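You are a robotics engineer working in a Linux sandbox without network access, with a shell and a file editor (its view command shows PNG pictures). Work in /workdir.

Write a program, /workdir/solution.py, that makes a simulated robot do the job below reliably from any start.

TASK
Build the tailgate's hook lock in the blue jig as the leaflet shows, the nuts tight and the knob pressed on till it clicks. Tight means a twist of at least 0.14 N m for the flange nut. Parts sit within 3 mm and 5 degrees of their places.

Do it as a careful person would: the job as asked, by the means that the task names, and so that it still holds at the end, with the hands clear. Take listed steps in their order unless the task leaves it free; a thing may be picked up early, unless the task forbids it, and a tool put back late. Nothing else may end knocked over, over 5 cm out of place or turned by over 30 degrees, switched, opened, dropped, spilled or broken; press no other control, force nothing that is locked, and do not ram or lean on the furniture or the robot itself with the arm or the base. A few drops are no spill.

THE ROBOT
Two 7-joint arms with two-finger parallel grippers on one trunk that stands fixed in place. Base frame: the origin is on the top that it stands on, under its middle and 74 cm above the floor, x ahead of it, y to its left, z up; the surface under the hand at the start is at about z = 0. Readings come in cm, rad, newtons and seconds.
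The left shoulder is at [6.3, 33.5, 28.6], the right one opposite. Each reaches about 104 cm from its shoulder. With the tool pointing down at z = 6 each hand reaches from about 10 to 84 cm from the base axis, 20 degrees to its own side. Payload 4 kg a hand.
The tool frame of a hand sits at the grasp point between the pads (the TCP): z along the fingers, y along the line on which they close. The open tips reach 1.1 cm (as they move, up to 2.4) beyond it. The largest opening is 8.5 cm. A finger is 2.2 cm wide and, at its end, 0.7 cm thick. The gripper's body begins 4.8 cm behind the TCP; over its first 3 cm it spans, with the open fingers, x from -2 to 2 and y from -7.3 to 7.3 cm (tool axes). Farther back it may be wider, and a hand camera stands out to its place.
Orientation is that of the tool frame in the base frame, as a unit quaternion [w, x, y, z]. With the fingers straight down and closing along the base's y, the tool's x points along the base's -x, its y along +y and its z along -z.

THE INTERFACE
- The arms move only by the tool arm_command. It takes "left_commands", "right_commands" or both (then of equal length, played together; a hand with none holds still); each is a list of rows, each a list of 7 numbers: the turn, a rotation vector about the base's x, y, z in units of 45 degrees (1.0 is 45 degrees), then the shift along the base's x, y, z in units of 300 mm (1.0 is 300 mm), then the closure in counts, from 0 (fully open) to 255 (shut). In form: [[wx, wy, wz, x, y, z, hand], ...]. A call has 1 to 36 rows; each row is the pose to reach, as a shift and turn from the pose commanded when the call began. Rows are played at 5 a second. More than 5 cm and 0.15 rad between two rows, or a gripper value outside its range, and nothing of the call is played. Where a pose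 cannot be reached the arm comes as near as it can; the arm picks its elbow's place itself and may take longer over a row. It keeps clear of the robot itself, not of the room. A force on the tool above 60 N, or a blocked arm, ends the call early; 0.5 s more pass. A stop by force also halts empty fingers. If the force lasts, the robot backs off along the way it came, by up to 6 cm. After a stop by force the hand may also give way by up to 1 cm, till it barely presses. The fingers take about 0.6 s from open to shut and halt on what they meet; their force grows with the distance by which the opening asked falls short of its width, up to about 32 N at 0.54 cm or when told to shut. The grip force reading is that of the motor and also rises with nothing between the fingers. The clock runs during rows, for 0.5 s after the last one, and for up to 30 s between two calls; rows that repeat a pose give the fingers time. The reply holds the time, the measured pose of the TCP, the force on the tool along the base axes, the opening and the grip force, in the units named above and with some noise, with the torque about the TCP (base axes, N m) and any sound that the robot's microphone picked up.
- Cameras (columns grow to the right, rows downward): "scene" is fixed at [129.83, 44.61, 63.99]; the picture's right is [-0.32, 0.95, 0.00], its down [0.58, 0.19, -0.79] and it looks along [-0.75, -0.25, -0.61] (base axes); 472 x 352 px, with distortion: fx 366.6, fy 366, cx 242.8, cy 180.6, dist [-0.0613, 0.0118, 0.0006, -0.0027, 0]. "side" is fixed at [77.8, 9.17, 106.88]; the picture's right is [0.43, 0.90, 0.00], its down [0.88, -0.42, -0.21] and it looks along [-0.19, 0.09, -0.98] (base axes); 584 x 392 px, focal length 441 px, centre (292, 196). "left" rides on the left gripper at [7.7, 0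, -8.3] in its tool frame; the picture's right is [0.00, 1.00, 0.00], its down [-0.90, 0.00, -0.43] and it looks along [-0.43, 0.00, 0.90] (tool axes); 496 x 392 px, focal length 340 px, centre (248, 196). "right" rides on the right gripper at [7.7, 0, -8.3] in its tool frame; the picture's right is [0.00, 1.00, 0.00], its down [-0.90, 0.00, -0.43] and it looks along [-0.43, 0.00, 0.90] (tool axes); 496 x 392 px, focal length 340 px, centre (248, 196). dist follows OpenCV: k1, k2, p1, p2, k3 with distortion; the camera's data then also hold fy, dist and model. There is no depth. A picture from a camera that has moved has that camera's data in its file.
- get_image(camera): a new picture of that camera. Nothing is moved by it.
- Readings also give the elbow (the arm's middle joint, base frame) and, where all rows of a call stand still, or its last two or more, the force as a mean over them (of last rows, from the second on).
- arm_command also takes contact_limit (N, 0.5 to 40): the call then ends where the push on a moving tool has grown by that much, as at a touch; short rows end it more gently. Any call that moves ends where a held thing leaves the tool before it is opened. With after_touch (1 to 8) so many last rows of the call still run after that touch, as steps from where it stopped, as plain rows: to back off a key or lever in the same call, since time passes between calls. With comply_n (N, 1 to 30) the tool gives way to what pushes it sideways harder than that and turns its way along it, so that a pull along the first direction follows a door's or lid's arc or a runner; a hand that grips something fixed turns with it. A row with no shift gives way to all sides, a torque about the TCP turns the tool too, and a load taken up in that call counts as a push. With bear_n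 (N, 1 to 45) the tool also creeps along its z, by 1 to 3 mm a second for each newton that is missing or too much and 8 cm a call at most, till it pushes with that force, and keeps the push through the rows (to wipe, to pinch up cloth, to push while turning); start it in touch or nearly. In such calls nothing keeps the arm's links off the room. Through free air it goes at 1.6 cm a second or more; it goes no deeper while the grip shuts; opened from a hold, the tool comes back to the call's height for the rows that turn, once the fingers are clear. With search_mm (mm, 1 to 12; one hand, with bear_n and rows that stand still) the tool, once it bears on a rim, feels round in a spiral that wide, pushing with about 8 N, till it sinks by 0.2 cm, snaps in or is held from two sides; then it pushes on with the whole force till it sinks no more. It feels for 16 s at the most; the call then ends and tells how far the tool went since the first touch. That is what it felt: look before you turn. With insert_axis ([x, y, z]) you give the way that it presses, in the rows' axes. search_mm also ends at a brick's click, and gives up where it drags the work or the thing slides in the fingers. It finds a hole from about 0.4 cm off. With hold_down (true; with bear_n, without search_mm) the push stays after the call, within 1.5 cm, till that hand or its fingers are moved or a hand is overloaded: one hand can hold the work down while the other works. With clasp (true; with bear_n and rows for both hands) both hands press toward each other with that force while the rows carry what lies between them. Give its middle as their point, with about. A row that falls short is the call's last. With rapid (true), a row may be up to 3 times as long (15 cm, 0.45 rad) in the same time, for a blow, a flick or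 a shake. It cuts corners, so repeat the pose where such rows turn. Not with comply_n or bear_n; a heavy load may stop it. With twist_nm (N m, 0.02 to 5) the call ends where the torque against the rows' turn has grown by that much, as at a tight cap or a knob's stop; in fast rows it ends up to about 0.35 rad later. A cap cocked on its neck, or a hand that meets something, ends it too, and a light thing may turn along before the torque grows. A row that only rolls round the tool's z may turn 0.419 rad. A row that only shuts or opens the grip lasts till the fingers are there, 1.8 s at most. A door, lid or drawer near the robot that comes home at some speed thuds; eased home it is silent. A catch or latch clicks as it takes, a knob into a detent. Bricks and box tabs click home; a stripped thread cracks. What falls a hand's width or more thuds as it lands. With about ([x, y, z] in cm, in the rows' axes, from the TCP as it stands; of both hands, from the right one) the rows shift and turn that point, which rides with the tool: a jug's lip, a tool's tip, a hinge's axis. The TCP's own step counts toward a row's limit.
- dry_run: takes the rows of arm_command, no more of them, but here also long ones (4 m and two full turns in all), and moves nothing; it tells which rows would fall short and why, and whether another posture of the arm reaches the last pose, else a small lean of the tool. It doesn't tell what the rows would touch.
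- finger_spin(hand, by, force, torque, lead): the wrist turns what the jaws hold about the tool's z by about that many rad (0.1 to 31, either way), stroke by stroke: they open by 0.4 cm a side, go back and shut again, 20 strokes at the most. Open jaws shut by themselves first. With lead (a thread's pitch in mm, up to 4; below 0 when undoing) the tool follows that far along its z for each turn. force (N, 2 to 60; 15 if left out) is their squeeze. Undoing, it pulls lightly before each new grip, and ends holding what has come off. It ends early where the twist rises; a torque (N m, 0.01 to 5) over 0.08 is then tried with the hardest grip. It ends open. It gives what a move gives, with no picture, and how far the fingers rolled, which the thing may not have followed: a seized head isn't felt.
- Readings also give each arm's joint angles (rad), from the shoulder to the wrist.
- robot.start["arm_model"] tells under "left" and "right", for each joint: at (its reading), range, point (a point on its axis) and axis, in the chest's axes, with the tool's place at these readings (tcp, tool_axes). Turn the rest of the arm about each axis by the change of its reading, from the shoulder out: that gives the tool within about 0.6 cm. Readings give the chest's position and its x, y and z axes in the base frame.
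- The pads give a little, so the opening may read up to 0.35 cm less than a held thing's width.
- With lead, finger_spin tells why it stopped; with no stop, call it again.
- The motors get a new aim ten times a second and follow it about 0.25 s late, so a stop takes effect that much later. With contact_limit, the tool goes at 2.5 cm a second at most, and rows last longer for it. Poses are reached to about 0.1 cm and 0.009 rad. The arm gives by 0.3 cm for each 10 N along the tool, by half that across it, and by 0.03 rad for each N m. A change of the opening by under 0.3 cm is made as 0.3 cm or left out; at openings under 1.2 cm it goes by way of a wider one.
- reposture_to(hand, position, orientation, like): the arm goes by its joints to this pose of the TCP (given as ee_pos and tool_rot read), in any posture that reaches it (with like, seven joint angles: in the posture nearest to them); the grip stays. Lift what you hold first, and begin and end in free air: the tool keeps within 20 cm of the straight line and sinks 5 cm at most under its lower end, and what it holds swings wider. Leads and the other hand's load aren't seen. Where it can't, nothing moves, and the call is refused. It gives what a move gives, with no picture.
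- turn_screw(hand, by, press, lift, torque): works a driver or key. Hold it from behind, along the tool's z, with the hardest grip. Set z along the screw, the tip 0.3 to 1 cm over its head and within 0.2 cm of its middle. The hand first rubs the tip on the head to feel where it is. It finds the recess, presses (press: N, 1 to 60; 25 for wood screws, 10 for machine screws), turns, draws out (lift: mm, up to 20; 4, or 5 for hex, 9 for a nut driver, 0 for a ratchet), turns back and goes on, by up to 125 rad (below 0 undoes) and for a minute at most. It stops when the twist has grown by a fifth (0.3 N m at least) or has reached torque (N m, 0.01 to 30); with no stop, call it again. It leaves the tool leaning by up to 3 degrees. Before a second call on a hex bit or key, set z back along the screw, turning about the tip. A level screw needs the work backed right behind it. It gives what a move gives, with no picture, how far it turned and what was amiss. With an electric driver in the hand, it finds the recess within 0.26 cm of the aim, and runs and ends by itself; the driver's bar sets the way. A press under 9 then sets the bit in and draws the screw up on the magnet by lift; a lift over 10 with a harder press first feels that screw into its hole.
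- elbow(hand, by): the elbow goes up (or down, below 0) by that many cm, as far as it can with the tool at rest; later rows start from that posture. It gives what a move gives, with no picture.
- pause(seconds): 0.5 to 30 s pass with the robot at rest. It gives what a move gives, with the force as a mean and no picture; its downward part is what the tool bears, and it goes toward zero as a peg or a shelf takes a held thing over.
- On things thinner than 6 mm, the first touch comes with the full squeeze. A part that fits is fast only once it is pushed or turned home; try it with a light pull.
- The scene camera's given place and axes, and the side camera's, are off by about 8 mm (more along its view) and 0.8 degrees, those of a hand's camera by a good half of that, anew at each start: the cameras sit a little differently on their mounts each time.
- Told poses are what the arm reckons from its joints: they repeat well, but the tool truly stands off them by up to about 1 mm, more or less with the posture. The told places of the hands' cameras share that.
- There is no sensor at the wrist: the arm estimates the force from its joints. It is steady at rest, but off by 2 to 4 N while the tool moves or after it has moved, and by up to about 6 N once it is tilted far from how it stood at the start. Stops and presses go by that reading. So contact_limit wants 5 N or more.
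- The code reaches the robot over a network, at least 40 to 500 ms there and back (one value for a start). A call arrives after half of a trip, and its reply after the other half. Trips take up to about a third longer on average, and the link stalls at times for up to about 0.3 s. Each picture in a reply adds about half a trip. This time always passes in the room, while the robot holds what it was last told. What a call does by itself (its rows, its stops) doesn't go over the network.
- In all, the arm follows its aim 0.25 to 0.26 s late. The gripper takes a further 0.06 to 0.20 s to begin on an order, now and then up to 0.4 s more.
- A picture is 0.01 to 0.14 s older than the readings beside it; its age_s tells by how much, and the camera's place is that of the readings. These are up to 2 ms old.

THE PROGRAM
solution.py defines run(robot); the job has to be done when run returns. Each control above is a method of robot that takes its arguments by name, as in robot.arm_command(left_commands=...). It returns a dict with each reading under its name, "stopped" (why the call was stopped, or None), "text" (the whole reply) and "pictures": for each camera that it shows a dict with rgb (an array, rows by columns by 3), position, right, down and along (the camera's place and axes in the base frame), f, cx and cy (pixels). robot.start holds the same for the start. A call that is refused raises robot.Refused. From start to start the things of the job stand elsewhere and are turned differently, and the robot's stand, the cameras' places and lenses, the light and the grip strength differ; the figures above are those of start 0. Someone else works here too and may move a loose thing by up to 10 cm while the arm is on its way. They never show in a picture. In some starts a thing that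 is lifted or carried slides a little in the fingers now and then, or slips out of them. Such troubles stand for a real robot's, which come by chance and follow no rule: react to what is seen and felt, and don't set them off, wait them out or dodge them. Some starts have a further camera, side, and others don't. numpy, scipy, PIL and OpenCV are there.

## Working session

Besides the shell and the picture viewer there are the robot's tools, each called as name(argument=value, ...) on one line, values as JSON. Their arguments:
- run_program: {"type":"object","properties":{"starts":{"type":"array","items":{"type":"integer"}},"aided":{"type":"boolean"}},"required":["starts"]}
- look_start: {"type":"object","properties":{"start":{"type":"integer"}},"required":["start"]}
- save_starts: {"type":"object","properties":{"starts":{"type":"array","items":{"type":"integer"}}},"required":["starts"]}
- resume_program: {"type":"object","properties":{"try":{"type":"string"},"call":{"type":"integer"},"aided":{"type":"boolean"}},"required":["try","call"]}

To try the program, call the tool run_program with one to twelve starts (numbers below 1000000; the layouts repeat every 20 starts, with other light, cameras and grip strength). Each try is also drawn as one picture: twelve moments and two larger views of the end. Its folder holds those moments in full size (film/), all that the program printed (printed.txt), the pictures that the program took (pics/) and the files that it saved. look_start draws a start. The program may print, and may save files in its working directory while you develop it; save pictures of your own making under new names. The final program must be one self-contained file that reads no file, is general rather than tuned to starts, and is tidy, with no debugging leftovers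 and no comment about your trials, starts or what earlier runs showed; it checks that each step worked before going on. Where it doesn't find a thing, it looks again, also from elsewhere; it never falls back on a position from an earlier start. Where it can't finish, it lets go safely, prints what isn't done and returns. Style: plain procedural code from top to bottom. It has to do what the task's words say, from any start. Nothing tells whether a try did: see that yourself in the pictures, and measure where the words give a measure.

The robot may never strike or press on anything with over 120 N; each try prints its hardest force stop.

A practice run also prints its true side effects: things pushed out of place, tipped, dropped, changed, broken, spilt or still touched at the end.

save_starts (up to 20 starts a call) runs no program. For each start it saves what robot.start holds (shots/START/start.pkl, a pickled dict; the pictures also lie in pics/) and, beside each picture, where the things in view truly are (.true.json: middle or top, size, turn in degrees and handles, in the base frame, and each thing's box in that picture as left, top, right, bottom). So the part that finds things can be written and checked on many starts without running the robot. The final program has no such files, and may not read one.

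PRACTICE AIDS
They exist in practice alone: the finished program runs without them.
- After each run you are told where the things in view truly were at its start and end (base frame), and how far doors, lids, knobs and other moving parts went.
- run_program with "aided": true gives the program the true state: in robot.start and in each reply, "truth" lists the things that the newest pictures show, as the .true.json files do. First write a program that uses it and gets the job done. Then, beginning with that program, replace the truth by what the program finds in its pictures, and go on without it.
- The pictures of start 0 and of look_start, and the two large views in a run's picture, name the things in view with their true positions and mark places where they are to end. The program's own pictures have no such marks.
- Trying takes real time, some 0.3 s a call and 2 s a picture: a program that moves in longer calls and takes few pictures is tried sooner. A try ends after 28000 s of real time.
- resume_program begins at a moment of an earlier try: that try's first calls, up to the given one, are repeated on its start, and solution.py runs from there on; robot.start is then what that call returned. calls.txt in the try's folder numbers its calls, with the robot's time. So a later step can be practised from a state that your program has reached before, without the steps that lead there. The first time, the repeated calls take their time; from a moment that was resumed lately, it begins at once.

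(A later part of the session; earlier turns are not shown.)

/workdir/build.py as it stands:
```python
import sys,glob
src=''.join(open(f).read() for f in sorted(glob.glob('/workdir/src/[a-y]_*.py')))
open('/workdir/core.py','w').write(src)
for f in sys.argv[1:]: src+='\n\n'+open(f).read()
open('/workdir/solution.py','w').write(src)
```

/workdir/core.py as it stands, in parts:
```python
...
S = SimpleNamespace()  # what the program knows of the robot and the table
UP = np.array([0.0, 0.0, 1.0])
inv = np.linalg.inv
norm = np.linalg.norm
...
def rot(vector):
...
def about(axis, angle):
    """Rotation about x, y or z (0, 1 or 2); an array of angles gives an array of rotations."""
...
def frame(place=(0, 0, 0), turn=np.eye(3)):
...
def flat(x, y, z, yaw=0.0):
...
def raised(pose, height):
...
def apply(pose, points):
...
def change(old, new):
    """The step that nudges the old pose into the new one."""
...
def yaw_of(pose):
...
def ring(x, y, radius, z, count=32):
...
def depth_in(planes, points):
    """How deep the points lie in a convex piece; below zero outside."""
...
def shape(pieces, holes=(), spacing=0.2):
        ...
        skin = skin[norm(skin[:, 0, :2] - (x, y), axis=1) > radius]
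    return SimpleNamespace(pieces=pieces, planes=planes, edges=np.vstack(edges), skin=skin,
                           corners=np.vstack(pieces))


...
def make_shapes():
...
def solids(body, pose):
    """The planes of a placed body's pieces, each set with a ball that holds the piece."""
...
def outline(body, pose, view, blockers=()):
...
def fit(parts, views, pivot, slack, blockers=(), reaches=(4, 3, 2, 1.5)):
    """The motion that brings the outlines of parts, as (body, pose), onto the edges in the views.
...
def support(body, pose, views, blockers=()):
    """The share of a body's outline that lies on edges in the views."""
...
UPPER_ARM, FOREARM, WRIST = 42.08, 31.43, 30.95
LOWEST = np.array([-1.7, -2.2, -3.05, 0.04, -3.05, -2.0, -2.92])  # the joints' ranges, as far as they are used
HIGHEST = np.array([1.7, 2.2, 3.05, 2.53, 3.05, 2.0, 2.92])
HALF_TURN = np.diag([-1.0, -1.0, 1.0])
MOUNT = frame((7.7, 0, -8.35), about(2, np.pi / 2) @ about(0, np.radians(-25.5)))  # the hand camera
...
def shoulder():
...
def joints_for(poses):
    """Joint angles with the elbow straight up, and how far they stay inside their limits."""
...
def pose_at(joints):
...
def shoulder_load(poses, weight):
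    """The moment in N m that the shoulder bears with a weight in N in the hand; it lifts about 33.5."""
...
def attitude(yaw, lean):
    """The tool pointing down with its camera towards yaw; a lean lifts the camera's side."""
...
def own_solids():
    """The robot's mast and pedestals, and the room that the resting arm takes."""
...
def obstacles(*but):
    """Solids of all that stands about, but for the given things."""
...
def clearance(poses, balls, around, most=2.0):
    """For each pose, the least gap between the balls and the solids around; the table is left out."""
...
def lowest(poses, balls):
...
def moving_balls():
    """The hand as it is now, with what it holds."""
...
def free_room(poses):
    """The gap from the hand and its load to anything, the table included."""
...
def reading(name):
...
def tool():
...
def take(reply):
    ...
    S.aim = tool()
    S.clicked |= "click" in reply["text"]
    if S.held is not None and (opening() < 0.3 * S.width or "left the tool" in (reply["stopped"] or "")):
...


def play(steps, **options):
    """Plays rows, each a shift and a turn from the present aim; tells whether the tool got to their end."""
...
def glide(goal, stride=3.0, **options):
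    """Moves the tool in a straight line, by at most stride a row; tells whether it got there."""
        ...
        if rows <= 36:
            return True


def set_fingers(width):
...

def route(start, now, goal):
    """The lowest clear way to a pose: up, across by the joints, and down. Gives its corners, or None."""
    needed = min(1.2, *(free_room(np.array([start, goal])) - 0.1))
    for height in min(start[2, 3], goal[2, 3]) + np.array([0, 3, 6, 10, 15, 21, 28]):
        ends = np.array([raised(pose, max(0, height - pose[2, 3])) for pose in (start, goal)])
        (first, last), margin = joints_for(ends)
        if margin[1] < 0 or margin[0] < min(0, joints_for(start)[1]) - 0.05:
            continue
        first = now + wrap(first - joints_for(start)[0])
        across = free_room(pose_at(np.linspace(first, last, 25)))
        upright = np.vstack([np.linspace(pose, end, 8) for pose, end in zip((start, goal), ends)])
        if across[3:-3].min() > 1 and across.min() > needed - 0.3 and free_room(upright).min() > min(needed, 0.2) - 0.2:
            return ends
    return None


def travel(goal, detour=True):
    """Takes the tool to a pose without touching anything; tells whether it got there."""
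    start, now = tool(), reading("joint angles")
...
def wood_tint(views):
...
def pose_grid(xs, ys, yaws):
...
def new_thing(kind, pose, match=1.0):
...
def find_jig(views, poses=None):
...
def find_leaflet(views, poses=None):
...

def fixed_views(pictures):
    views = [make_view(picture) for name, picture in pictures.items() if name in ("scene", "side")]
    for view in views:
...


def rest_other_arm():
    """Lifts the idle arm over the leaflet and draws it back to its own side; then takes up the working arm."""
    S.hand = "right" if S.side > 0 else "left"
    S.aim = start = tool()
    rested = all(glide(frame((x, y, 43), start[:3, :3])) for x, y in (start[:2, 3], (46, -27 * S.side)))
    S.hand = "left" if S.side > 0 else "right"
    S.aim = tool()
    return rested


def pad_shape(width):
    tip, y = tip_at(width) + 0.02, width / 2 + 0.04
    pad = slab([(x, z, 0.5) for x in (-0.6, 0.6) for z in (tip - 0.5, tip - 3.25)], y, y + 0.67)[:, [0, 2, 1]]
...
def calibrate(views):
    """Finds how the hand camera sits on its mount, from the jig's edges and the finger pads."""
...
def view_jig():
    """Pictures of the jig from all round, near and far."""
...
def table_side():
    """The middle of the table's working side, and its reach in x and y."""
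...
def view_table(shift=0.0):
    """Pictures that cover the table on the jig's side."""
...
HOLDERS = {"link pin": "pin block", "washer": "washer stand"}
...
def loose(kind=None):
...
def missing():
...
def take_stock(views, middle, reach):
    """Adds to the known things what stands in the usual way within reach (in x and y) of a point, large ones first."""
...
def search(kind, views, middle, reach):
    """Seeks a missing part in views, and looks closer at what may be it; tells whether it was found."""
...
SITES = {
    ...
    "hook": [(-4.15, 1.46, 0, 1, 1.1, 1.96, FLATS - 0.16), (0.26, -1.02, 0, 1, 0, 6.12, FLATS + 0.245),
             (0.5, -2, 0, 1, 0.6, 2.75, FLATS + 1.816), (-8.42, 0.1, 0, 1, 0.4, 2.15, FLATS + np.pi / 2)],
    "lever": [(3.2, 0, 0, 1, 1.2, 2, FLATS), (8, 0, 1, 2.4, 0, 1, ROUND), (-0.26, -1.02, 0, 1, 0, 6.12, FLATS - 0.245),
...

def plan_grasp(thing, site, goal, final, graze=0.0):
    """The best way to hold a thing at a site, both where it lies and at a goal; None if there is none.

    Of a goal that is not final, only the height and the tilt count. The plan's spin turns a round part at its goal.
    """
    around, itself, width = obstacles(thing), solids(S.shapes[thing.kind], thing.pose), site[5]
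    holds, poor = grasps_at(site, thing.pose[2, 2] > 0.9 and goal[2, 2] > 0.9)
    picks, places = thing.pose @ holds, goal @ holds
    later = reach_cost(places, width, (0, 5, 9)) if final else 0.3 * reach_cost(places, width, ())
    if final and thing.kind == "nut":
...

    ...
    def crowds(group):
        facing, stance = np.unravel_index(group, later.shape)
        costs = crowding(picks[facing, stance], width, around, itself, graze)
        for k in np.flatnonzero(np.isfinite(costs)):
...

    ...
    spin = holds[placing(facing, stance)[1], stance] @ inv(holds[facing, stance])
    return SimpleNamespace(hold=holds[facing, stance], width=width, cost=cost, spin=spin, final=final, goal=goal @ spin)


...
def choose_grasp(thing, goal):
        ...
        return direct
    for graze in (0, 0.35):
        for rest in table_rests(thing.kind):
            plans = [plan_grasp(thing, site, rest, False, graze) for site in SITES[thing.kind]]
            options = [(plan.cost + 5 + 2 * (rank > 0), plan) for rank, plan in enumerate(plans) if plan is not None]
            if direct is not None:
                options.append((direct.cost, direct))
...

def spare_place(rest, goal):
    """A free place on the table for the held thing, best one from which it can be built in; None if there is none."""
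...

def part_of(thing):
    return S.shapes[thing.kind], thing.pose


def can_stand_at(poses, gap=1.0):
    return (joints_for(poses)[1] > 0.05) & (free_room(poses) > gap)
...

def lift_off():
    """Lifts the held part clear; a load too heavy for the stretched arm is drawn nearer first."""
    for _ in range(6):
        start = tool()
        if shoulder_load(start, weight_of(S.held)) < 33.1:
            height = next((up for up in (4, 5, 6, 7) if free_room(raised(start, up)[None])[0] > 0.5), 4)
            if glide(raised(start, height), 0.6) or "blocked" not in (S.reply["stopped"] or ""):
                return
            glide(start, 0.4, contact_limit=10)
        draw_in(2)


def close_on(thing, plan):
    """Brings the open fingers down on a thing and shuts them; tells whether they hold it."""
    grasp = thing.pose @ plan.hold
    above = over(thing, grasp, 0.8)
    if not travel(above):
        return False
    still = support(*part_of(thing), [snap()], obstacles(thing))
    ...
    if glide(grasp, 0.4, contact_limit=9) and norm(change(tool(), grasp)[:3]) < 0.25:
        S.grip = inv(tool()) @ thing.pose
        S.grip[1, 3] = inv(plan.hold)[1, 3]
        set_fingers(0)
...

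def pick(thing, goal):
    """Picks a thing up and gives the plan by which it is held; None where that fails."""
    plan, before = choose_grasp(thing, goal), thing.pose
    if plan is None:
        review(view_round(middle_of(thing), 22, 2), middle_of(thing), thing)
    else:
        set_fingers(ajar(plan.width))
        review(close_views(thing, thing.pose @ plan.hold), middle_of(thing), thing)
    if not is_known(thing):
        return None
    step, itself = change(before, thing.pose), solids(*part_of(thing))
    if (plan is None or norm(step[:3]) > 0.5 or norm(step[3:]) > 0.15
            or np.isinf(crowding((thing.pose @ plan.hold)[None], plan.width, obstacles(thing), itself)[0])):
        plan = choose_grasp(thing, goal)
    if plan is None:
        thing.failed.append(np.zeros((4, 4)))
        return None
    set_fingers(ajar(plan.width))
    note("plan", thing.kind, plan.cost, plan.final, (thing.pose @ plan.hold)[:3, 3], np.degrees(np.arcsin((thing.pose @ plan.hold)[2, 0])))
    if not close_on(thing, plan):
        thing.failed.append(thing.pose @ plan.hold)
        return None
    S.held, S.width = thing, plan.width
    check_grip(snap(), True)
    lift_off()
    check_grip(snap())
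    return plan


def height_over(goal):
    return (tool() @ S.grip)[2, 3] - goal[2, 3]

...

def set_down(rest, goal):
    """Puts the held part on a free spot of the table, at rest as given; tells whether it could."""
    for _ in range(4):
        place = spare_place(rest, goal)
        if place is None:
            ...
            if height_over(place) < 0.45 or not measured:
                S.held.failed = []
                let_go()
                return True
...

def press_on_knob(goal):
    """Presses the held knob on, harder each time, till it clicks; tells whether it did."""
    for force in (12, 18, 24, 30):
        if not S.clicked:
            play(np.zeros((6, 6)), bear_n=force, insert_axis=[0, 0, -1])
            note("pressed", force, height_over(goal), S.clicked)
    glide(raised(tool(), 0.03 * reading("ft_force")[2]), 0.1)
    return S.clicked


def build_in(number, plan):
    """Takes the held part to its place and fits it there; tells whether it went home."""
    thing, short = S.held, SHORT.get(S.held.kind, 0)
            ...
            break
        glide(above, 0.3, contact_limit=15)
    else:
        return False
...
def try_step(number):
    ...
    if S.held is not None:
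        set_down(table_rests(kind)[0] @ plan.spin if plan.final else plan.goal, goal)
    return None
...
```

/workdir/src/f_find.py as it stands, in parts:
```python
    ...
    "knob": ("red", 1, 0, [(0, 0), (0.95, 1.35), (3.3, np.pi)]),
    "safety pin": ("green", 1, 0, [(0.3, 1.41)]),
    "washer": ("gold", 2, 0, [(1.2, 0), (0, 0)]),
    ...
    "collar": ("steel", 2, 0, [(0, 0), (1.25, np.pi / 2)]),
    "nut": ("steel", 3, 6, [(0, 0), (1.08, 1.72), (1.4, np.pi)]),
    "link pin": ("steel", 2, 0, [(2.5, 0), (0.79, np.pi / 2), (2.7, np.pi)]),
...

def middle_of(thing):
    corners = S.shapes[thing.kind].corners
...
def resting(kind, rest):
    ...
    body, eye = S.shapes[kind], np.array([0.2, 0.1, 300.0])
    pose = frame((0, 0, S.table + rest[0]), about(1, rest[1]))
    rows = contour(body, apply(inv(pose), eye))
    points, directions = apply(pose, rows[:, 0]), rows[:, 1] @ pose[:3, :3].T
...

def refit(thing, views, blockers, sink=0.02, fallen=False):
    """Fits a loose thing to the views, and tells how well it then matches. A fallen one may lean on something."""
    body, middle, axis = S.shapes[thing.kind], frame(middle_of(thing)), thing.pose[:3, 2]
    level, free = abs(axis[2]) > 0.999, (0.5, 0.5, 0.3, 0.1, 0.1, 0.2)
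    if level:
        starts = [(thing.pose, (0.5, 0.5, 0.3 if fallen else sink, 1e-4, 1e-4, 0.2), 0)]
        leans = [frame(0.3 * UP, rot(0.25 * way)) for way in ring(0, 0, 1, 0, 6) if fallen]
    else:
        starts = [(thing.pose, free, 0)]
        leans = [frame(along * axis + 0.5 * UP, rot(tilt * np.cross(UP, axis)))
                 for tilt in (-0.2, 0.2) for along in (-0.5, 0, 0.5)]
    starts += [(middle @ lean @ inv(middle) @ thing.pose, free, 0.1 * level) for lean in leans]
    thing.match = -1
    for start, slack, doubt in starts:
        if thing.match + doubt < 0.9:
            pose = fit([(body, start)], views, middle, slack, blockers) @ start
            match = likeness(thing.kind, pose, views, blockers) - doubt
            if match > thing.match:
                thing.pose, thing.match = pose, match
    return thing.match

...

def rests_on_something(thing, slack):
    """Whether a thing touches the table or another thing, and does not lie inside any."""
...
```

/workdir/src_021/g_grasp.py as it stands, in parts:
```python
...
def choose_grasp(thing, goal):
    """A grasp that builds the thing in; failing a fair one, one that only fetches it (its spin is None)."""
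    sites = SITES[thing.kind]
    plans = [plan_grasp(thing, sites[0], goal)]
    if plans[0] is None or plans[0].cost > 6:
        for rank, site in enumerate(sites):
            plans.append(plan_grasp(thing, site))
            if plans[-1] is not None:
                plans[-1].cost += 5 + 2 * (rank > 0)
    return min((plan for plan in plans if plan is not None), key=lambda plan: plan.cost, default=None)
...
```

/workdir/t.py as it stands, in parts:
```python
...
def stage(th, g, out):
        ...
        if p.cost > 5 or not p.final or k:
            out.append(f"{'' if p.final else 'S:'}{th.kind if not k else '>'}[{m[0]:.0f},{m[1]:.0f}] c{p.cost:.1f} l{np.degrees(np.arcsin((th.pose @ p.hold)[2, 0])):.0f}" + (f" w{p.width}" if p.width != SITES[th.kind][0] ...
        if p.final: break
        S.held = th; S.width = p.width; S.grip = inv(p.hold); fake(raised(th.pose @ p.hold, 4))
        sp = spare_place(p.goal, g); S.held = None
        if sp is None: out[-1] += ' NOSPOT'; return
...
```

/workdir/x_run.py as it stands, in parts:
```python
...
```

```bash
cd /workdir && cp -r src src_022 && cat > e.py <<'E'
from ed import *
sub('a', '''    return SimpleNamespace(pieces=pieces, planes=planes, edges=np.vstack(edges), skin=skin,
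                           corners=np.vstack(pieces))''', '''    return SimpleNamespace(pieces=pieces, planes=planes, holes=holes, edges=np.vstack(edges), skin=skin,
                           corners=np.vstack(pieces))


def inside(body, pose, points):
    """Which points lie in a placed body's material."""
    local = apply(inv(pose), points)
    solid = np.max([depth_in(planes, local) for planes in body.planes], 0) > 0
    for x, y, radius, _ in body.holes:
        solid &= norm(local[:, :2] - (x, y), axis=1) > radius
    return solid''')
sub('d', '-1.7, -2.2, -3.05, 0.04, -3.05, -2.0, -2.92', '-1.7, -2.2, -3.05, 0.04, -1.55, -2.0, -2.92')
sub('d', '1.7, 2.2, 3.05, 2.53, 3.05, 2.0, 2.92', '1.7, 2.2, 3.05, 2.53, 1.55, 2.0, 2.92')
sub('d', '''    S.clicked |= "click" in reply["text"]''', '''    S.clicked |= "snap" in reply["text"] or "click" in reply["text"]''')
redef('d', '''
def route(start, now, goal):
    """The lowest clear way to a pose: up, across by the joints, and down. Gives its corners, or None."""
    needed = min(1.2, *(free_room(np.array([start, goal])) - 0.1))
    for height in min(start[2, 3], goal[2, 3]) + np.array([0, 3, 6, 10, 15, 21, 28]):
        ends = np.array([raised(pose, max(0, height - pose[2, 3])) for pose in (start, goal)])
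        upright = np.array([np.linspace(pose, end, 8) for pose, end in zip((start, goal), ends)])
        (rising, sinking), margin = joints_for(upright)
        if margin[1].min() < 0 or margin[0].min() < min(0, margin[0, 0]) - 0.05:
            continue
        if max(abs(np.diff(joints, axis=0)).max() for joints in (rising, sinking)) > 0.5:
            continue
        across = free_room(pose_at(np.linspace(now + rising[-1] - rising[0], sinking[-1], 25)))
        if (across[3:-3].min() > 1 and across.min() > needed - 0.3
                and free_room(np.vstack(upright)).min() > min(needed, 0.2) - 0.2):
            return ends
    return None
''')
redef('e', '''
def rest_other_arm():
    """Lifts the idle arm over the leaflet and draws it back to its own side; tells whether it got there."""
    S.hand = "right" if S.side > 0 else "left"
    S.aim = start = tool()
    for place in ((*start[:2, 3], 38), (46, -27 * S.side, 43)):
        glide(frame(place, start[:3, :3]))
    rested = tool()[1, 3] * S.side < -24
    S.hand = "left" if S.side > 0 else "right"
    S.aim = tool()
    return rested
''')
sub('f', '''"safety pin": ("green", 1, 0, [(0.3, 1.41)]),''', '''"safety pin": ("green", 1, 0, [(0.3, 1.41), (5.8, np.pi)]),''')
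sub('f', '(1.08, 1.72)', '(1.1, 1.76)')
sub('f', '''    pose = frame((0, 0, S.table + rest[0]), about(1, rest[1]))
''', '''    pose = frame((0, 0, S.table + rest[0]), about(1, rest[1]) @ about(2, np.pi / 6 * (kind == "nut")))
''')
redef('f', '''
def refit(thing, views, blockers, sink=0.02, fallen=False):
    """Fits a loose thing to the views, and tells how well it then matches. A fallen one may lean on something."""
    body, middle, axis = S.shapes[thing.kind], frame(middle_of(thing)), thing.pose[:3, 2]
    starts = [(thing.pose, (0.5, 0.5, 0.3 if fallen and thing.pose[2, 3] > S.table + 1.3 else sink, 1e-4, 1e-4, 0.2), 0)]
    if abs(axis[2]) > 0.999:
        leans = [frame(0.3 * UP, rot(0.25 * way)) for way in ring(0, 0, 1, 0, 6) if fallen]
    else:
        leans = [np.eye(4)] + [frame(along * axis + 0.5 * UP, rot(tilt * np.cross(UP, axis)))
                               for tilt in (-0.2, 0.2) for along in (-0.5, 0, 0.5)]
    starts += [(middle @ lean @ inv(middle) @ thing.pose, (0.5, 0.5, 0.3, 0.1, 0.1, 0.2), 0.1) for lean in leans]
    thing.match = -1
    for start, slack, doubt in starts:
        if thing.match + doubt < 0.9:
            pose = fit([(body, start)], views, middle, slack, blockers) @ start
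            match = likeness(thing.kind, pose, views, blockers) - doubt
            if match > thing.match:
                thing.pose, thing.match = pose, match
    return thing.match
''')
sub('f', "0.3 if fallen and thing.pose[2, 3] > S.table + 1.3 else sink", "0.3 if fallen else sink")
redef('f', '''
def can_lie_there(thing, slack):
    """Whether a thing touches the table or another thing, and does not lie in any."""
    skin, others = S.shapes[thing.kind].skin, [other for other in S.things if other is not S.held]
    skin = skin[::max(1, len(skin) // 150)]
    points, core = apply(thing.pose, skin[:, 0]), apply(thing.pose, skin[:, 0] - 0.1 * skin[:, 1]) + slack * UP
    gap = np.minimum(clearance(frame(points), np.zeros((1, 4)), obstacles()), points[:, 2] - S.table).min()
    buried = np.any([core[:, 2] < S.table] + [inside(S.shapes[other.kind], other.pose, core) for other in others], 0)
    twins = [other for other in others if other.kind == thing.kind and norm(middle_of(other) - middle_of(thing)) < 1]
    return gap < slack and buried.mean() < slack / 2 and not twins
''') if 0 else None
s = open('src/f_find.py').read().replace('def rests_on_something', 'def can_lie_there').replace('rests_on_something', 'can_lie_there'); open('src/f_find.py', 'w').write(s)
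redef('f', '''
def can_lie_there(thing, slack):
    """Whether a thing touches the table or another thing, and does not lie in any."""
    skin, others = S.shapes[thing.kind].skin, [other for other in S.things if other is not S.held]
    skin = skin[::max(1, len(skin) // 150)]
    points, core = apply(thing.pose, skin[:, 0]), apply(thing.pose, skin[:, 0] - 0.1 * skin[:, 1]) + slack / 2 * UP
    gap = np.minimum(clearance(frame(points), np.zeros((1, 4)), obstacles()), points[:, 2] - S.table).min()
    buried = np.any([core[:, 2] < S.table] + [inside(S.shapes[other.kind], other.pose, core) for other in others], 0)
    twins = [other for other in others if other.kind == thing.kind and norm(middle_of(other) - middle_of(thing)) < 1]
    return gap < slack and buried.mean() < slack / 2 and not twins


def shown_share(thing, views, blockers):
    """The share of a thing's outline that other things leave in view."""
    shown, whole = (sum(len(outline(*part_of(thing), view, around)[0]) for view in views) for around in (blockers, ()))
    return shown / (whole + 1)
''')
sub('f', "            if can_lie_there(thing, 0.3):", "            if can_lie_there(thing, 0.3) and shown_share(thing, showing, blockers) > 0.3:")
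sub('h', '''def part_of(thing):
    return S.shapes[thing.kind], thing.pose


''', '')
sub('f', '''def middle_of(thing):''', '''def part_of(thing):
    return S.shapes[thing.kind], thing.pose


def middle_of(thing):''')
# grasps
sub('g', '''(-8.42, 0.1, 0, 1, 0.4, 2.15, FLATS + np.pi / 2)],''', '''(-8.42, 0.1, 0, 1, 0.4, 2.15, FLATS + np.pi / 2)],''')
sub('g', '''def plan_grasp(thing, site, goal, final, graze=0.0):
    """The best way to hold a thing at a site, both where it lies and at a goal; None if there is none.

    Of a goal that is not final, only the height and the tilt count. The plan's spin turns a round part at its goal.
    """''', '''def plan_grasp(thing, site, goal, final, graze=0.0, skew=0.0):
    """The best way to hold a thing at a site, both where it lies and at a goal; None if there is none.

    Of a goal that is not final, only the height and the tilt count. The fingers may graze the thing's neighbours,
    and may meet it askew and turn it as they shut. The plan's spin turns a round part at its goal.
    """''')
sub('g', '''    picks, places = thing.pose @ holds, goal @ holds
''', '''    turned, gape = flat(*site[:2], 0, skew) @ flat(-site[0], -site[1], 0), width + 4 * abs(skew)
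    picks, places = thing.pose @ turned @ holds, goal @ holds
''')
sub('g', "crowding(picks[facing, stance], width, around, itself, graze)", "crowding(picks[facing, stance], gape, around, itself, graze)")
sub('g', "    return SimpleNamespace(hold=holds[facing, stance], width=width, cost=cost, spin=spin, final=final, goal=goal @ spin)",
 '''    return SimpleNamespace(hold=holds[facing, stance], grasp=turned @ holds[facing, stance], width=width, gape=gape,
                           cost=cost, spin=spin, final=final)''')
sub('g', '''    for graze in (0, 0.35):
        for rest in table_rests(thing.kind):
            plans = [plan_grasp(thing, site, rest, False, graze) for site in SITES[thing.kind]]
            options = [(plan.cost + 5 + 2 * (rank > 0), plan) for rank, plan in enumerate(plans) if plan is not None]
''', '''    sites = SITES[thing.kind]
    for graze, skews in ((0, [0]), (0.35, [0]), (0.2, [-0.25, 0.25]), (0.2, [-0.5, 0.5])):
        for rest in table_rests(thing.kind):
            plans = [(site, plan_grasp(thing, site, rest, False, graze, skew)) for site in sites for skew in skews
                     if not skew or (site[6] is not ROUND and site[5] < 3)]
            options = [(plan.cost + 5 + 2 * (site is not sites[0]), plan) for site, plan in plans if plan is not None]
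''')
sub('g', '''def spare_place(rest, goal):''', '''def rest_for_grip():
    """The pose in which the held part is best set down; failing a proper rest, the one in which it hangs."""
    turns = KINDS[S.held.kind][2] or 24
    for rest in table_rests(S.held.kind):
        poses = rest @ frame(turn=about(2, np.arange(turns) * 2 * np.pi / turns))
        tools = raised(poses, 0.3) @ inv(S.grip)
        costs = reach_cost(tools, S.width, ()) + crowding(tools, S.width, ()) + 5 * abs(tools[:, 2, 1])
        if np.isfinite(costs.min()):
            return poses[np.argmin(costs)]
    pose = raised(tool() @ S.grip, S.table + 0.5 - lowest(tool()[None], moving_balls())[0])
    return frame((0, 0, pose[2, 3]), pose[:3, :3])


def spare_place(rest, goal):''')
# handling
redef('h', '''
def lift_off():
    """Lifts the held part clear, and tells whether it came. A load too heavy for the stretched arm is drawn nearer."""
    weight = weight_of(S.held)
    for _ in range(6):
        start = tool()
        if shoulder_load(start, weight) < 33.1:
            height = next((up for up in (4, 5, 6, 7) if free_room(raised(start, up)[None])[0] > 0.5), 4)
            glide(raised(start, height), 0.5, contact_limit=weight + 9)
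            if tool()[2, 3] > start[2, 3] + 2.5:
                return True
            too_heavy = shoulder_load(start, weight) > 31 or "blocked" in (S.reply["stopped"] or "")
            glide(start, 0.4, contact_limit=10)
            if not too_heavy:
                return False
        draw_in(2)
    return False
''')
sub('h', "    grasp = thing.pose @ plan.hold\n", "    grasp = thing.pose @ plan.grasp\n")
sub('h', "        S.grip = inv(tool()) @ thing.pose\n", "        S.grip = inv(tool()) @ grasp @ inv(plan.hold)\n")
sub('h', '''            return True
        set_fingers(ajar(plan.width))''', '''            return True
        set_fingers(ajar(plan.gape))''')
redef('h', '''
def pick(thing, goal):
    """Picks a thing up and gives the plan by which it is held; None where that fails."""
    plan, before = choose_grasp(thing, goal), thing.pose
    if plan is None:
        review(view_round(middle_of(thing), 22, 2), middle_of(thing), thing)
    else:
        set_fingers(ajar(plan.gape))
        review(close_views(thing, thing.pose @ plan.grasp), middle_of(thing), thing)
    if not is_known(thing):
        return None
    step, itself = change(before, thing.pose), solids(*part_of(thing))
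    if (plan is None or norm(step[:3]) > 0.5 or norm(step[3:]) > 0.15
            or np.isinf(crowding((thing.pose @ plan.grasp)[None], plan.gape, obstacles(thing), itself)[0])):
        plan = choose_grasp(thing, goal)
    thing.failed.append(np.zeros((4, 4)) if plan is None else thing.pose @ plan.grasp)
    if plan is None:
        return None
    set_fingers(ajar(plan.gape))
    note("plan", thing.kind, plan.cost, plan.final, (thing.pose @ plan.grasp)[:3, 3], np.degrees(np.arcsin((thing.pose @ plan.hold)[2, 0])))
    if not close_on(thing, plan):
        return None
    S.held, S.width = thing, plan.width
    check_grip(snap(), True)
    if not lift_off():
        let_go()
        return None
    thing.failed = []
    check_grip(snap())
    return plan
''')
sub('h', '''def set_down(rest, goal):
    """Puts the held part on a free spot of the table, at rest as given; tells whether it could."""
    for _ in range(4):
        place = spare_place(rest, goal)''', '''def set_down(goal):
    """Puts the held part on a free spot of the table, handy for its goal; tells whether it could."""
    for _ in range(6):
        place = spare_place(rest_for_grip(), goal)''')
sub('h', '''                S.held.failed = []
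''', '')
sub('i', "        set_down(table_rests(kind)[0] @ plan.spin if plan.final else plan.goal, goal)", "        set_down(goal)")
redef('i', '''
def press_on_knob(goal):
    """Presses the held knob on, harder each time, till it clicks; tells whether it did."""
    for force in (14, 20, 26, 32):
        if not S.clicked:
            play(np.zeros((6, 6)), bear_n=force, insert_axis=[0, 0, -1])
            note("pressed", force, height_over(goal), S.clicked)
    for _ in range(4):
        if reading("ft_force")[2] > 4:
            glide(raised(tool(), 0.04 * reading("ft_force")[2]), 0.15)
    return S.clicked
''')
sub('i', '''        glide(above, 0.3, contact_limit=15)
    else:''', '''        low = tool()
        if not glide(above, 0.3, contact_limit=weight_of(thing) + 9) and tool()[2, 3] < above[2, 3] - 0.7:
            glide(low, 0.3, contact_limit=10)  # it sticks, and must not lift the lock
            if height_over(goal) < 0.25:
                break
            let_go()
            forget(thing)
            return False
    else:''')
E
python e.py && python build.py dev.py x_run.py && sed -i 's/th.pose @ p.hold/th.pose @ p.grasp/g; s/spare_place(p.goal, g)/spare_place(rest_for_grip(), g)/' t.py && (python t.py 0 1 2 3 4 5 6 7 8 > o1.txt 2>&1 & python t.py 9 10 11 12 13 14 15 16 17 18 > o2.txt 2>&1; wait; cat o1.txt o2.txt)
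```

```text
0 25s S:hook[89,17] c4.1 l32 | >[73,8] c2.8 l0
1 42s S:lever[18,-26] c2.2 l-24 w1 | >[43,-2] c0.9 l0 | S:cover plate[77,-12] c0.7 l8 | >[26,1] c0.1 l0 | S:nut[92,-16] c2.0 l40 | >[53,-3] c0.0 l0 | S:safety pin[93,-26] c1.2 l39 | >[51,-2] c2.0 l-25
2 46s back plate[85,2] c5.0 l48 | S:lever[92,33] c2.3 l56 w1 | >[70,23] c0.9 l0 | S:collar[5,7] c7.8 l-48 | >[41,0] c0.5 l0 | S:safety pin[27,18] c0.4 l-7 | slow 20 | >[38,3] c2.6 l-17
3 40s S:cover plate[81,-10] c2.8 l24 w5 | >[22,1] c0.1 l0 | S:safety pin[87,-29] c4.9 l32 | slow 15 | >[51,-2] c2.0 l-25
4 19s back plate[96,7] c8.8 l48 | S:lever[84,32] c1.3 l16 w1 | >[57,2] c0.9 l0 | S:hook[83,19] c2.8 l16 | >[53,3] c2.8 l0 | S:nut[9,12] c1.1 l-16 | >[29,0] c0.0 l0 | S:nut[11,24] c2.6 l-32 | >[32,3] c0.0 l0 | S:nut[11,19] c1.8 l-24 | >[29,0] c0.0 l0
5 20s S:lever[90,30] c1.9 l32 w1 | >[31,3] c1.2 l0 | hook[77,23] c5.2 l16 | S:nut[20,21] c1.3 l-16 | >[32,3] c0.0 l0 | S:nut[19,27] c2.0 l-24 | >[35,3] c0.0 l0
6 13s back plate[91,-2] c6.1 l48
7 16s back plate[90,3] c7.9 l48 | S:nut[6,13] c2.7 l-32 | >[32,3] c0.0 l0 | S:nut[8,25] c3.1 l-40 | >[32,3] c0.0 l0
8 60s S:lever[93,25] c4.1 l32 | >[73,13] c0.9 l0 | S:nut[7,13] c2.2 l-24 | >[29,6] c0.0 l0 | S:nut[27,23] c0.4 l-8 | >[59,27] c0.0 l0 | S:safety pin[20,-7] c0.1 l-1 | slow 25 | >[25,-2] c2.7 l-17
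9 48s back plate[89,14] c5.8 l48 | S:lever[94,32] c4.9 l32 | >[57,3] c0.9 l0 | S:nut[0,23] c4.0 l-48 | >[26,0] c0.0 l0 | S:safety pin[27,25] c0.7 l-17 | slow 22 | >[27,2] c2.6 l-33
10 39s S:lever[90,26] c1.7 l24 w1 | >[55,0] c1.2 l0 | S:nut[25,21] c0.5 l-8 | >[41,3] c0.0 l0 | S:safety pin[33,19] c0.3 l-3 | slow 21 | >[41,3] c2.5 l57
11 31s back plate[88,5] c5.0 l32 | S:lever[86,28] c1.7 l24 w1 | >[57,2] c0.9 l0 | S:hook[73,30] c1.0 l-0 | >[57,1] c2.8 l0 | safety pin[5,20] c5.6 l17
12 12s hook[23,-28] c5.5 l-16
13 17s S:hook[14,-22] c4.7 l-24 | >[30,-7] c2.9 l0 | S:nut[88,-37] c1.4 l32 w1.95 | >[53,-3] c0.0 l0
14 12s S:nut[24,26] c1.1 l-16 | >[35,3] c0.0 l0
15 42s S:lever[91,24] c1.9 l32 w1 | >[64,27] c1.1 l0 | collar[9,1] c5.6 l40 | S:nut[19,19] c1.1 l-16 | >[29,0] c0.0 l0 | S:safety pin[31,28] c3.3 l12 | slow 23 | >[33,2] c2.6 l-25
16 37s S:lever[6,-21] c3.5 l-32 w1 | >[33,-5] c0.9 l0 | S:nut[100,-17] c2.4 l56 | >[44,0] c0.0 l0 | S:safety pin[88,-18] c1.2 l40 | slow 17 | >[51,-2] c2.4 l-17
17 30s hook[24,-24] c5.1 l-16 | S:cover plate[80,5] c5.4 l40 w5 | >[21,1] c1.3 l16 | S:nut[92,-35] c1.8 l32 | >[68,-27] c0.0 l0
18 29s S:nut[6,26] c3.5 l-40 w1.95 | >[29,6] c0.0 l0 | S:safety pin[1,9] c10.0 l40 | slow 16 | >[59,27] c2.7 l-17
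```

```bash
cd /workdir && cat > t4.py <<'E'
exec(open('t.py').read().split("if __name__")[0])
rng = np.random.default_rng(int(sys.argv[1])); bad = tot = 0; t0 = time.time()
while time.time() - t0 < float(sys.argv[2]):
    n = rng.integers(19); world(n); S.built = []
    k = rng.integers(19); 
    for j in range(k):
        th = loose(STEPS[j][0])[0]; th.pose = goal_of(j); th.built = True; S.built.append(th)
    kind = STEPS[k][0]
    if kind in HOLDERS: continue
    th = loose(kind)[0]; m = middle_of(th); a = rng.uniform(0, 7); d = rng.uniform(4, 10)
    r = norm(m[:2] - shoulder()[:2])
    if 28 < r < 70: continue
    th.pose = flat(m[0] + d * np.cos(a), m[1] + d * np.sin(a), 0, rng.uniform(-.6, .6)) @ flat(-m[0], -m[1], 0) @ th.pose
    rim = S.shapes[kind].edges[::3, 0]; P = apply(th.pose, rim)
    if clearance(th.pose[None], np.c_[rim, 0 * rim[:, 0]], obstacles(th))[0] < 1 or abs(P[:, 1]).max() > 39: continue
    out = []; stage(th, goal_of(k), out); tot += 1
    if any('NONE' in o or 'NOSPOT' in o for o in out): bad += 1; print(n, kind, f"r={norm(middle_of(th)[:2] - shoulder()[:2]):.0f} yaw {yaw_of(th.pose):.2f}", out, flush=True)
print(bad, tot)
E
(python t4.py 1 420 > o1.txt 2>&1 & python t4.py 2 420 > o2.txt 2>&1; wait; cat o1.txt o2.txt)
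```

```text
10 collar r=8 yaw 0.53 ['NONE collar[-1,30]']
16 nut r=104 yaw 0.13 ['NONE nut[109,-19]']
2 139
11 safety pin r=13 yaw -2.11 ['NONE safety pin[-2,23]']
4 back plate r=102 yaw -2.57 ['NONE back plate[105,10]']
7 back plate r=99 yaw -2.75 ['NONE back plate[99,-0]']
16 safety pin r=88 yaw 1.39 ['NONE safety pin[93,-17]']
4 153
```

```bash
cd /workdir && cat > src/r_run.py <<'E'


# ---------------------------------------------------------------- The job

def find_work():
    """Finds the jig and the leaflet in the fixed cameras, failing that in all; tells whether both were seen."""
    pictures = {name: picture for name, picture in S.robot.start["pictures"].items() if name in ("scene", "side")}
    for _ in range(3):
        views = plain_views(pictures)
        seen = find_jig(views, pose_grid(np.arange(25, 80), np.arange(-30, 31), np.arange(24) * np.pi / 24))
        S.side = 1 if S.jig.pose[1, 3] > 0 else -1
        facings = np.pi * (S.side > 0) + np.linspace(-0.5, 0.5, 21)
        if find_leaflet(views, pose_grid(np.arange(30, 75), np.arange(-22, 23), facings)) and seen:
            return True
        pictures = {name: S.robot.get_image(camera=name)["pictures"][name] for name in S.robot.start["pictures"]}
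    return False


def survey():
    """Measures the jig and finds the parts with the hand camera; tells whether the jig could be measured."""
    for _ in range(3):
        S.mount, views = MOUNT, view_jig()
        if len(views) > 3:
            S.wood = wood_tint(views)
            for view in views:
                view.wood = S.wood
            if find_jig(views) and calibrate(views):
                break
    else:
        return False
    views += view_table()
    find_leaflet(views)
    take_stock(views, *table_side())
    note("missing", missing())
    for kind in missing():
        if not search(kind, views, *table_side()):
            search_table(kind)
    note("missing", missing())
    return True


def out_of_place():
    """Looks at the lock from three sides; gives the parts that should show there and do not."""
    views = view_round(S.jig.pose[:3, 3] + 3 * UP, 28, 3)
    find_lock(views)
    note("final", [(thing.kind[:6], round(shown_share(thing, views, obstacles(thing)), 2), round(support(*part_of(thing), views, obstacles(thing)), 2)) for thing in S.built])
    return [thing.kind for thing in S.built if shown_share(thing, views, obstacles(thing)) > 0.3
            and support(*part_of(thing), views, obstacles(thing)) < 0.3]


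def run(robot):
    vars(S).clear()
    vars(S).update(robot=robot, reply=robot.start, shapes=make_shapes(), things=[], built=[], lost=[], shunned=[],
                   held=None, closure=0, clicked=False, table=0.0, mount=MOUNT, slips=[], wood=None)
    S.jig, S.leaflet = new_thing("jig", np.eye(4)), new_thing("leaflet", np.eye(4))
    if not find_work():
        print("Nothing is built: the jig or the leaflet was not found.")
        return
    S.own, S.home = own_solids(), frame((42, 24 * S.side, 24), attitude(0, 0))
    if not rest_other_arm():
        print("Nothing is built: the idle arm did not get out of the way.")
        return
    if survey():
        for number in range(len(STEPS)):
            if not do_step(number):
                break
    if S.held is not None:
        put_down_here()
    astray = out_of_place() if S.built else []
    clear = travel(S.home)
    if len(S.built) < len(STEPS):
        print("Not built in:", ", ".join(step[0] for step in STEPS[len(S.built):]))
    if astray:
        print("Not seen in place at the end:", ", ".join(astray))
    if not clear:
        print("The hand did not get back to its resting place.")
    if len(S.built) == len(STEPS) and not astray:
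        print("The lock is built.")
E
cat > e.py <<'E'
from ed import *
sub('e', '''def fixed_views(pictures):
    views = [make_view(picture) for name, picture in pictures.items() if name in ("scene", "side")]''', '''def plain_views(pictures):
    """Views with their cameras' poses as told, each with the wood's tint as it shows there."""
    views = [make_view(picture) for picture in pictures.values()]''')
s = open('src/h_handle.py').read()
s += '''

def put_down_here():
    """Lowers the held part till it touches something, and lets it go."""
    drop = lowest(tool()[None], moving_balls())[0] - S.table
    try:
        glide(raised(tool(), -drop), 0.3, contact_limit=6)
        let_go()
    except Slipped:
        S.held = None
'''
open('src/h_handle.py', 'w').write(s)
E
python e.py; cat > x_run.py <<'E'
_run, _do_step = run, do_step
def do_step(number):
    checkpoint(f'step {number} {STEPS[number][0]}'); return _do_step(number)
def run(robot):
    try: _run(Spy(robot))
    except Exception: traceback.print_exc(); log(traceback.format_exc())
    checkpoint('end'); print(len(S.built), S.reply['t'], round(time.process_time()))
E
python build.py dev.py x_run.py && python -c "import solution"
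```

```text
(no output)
```

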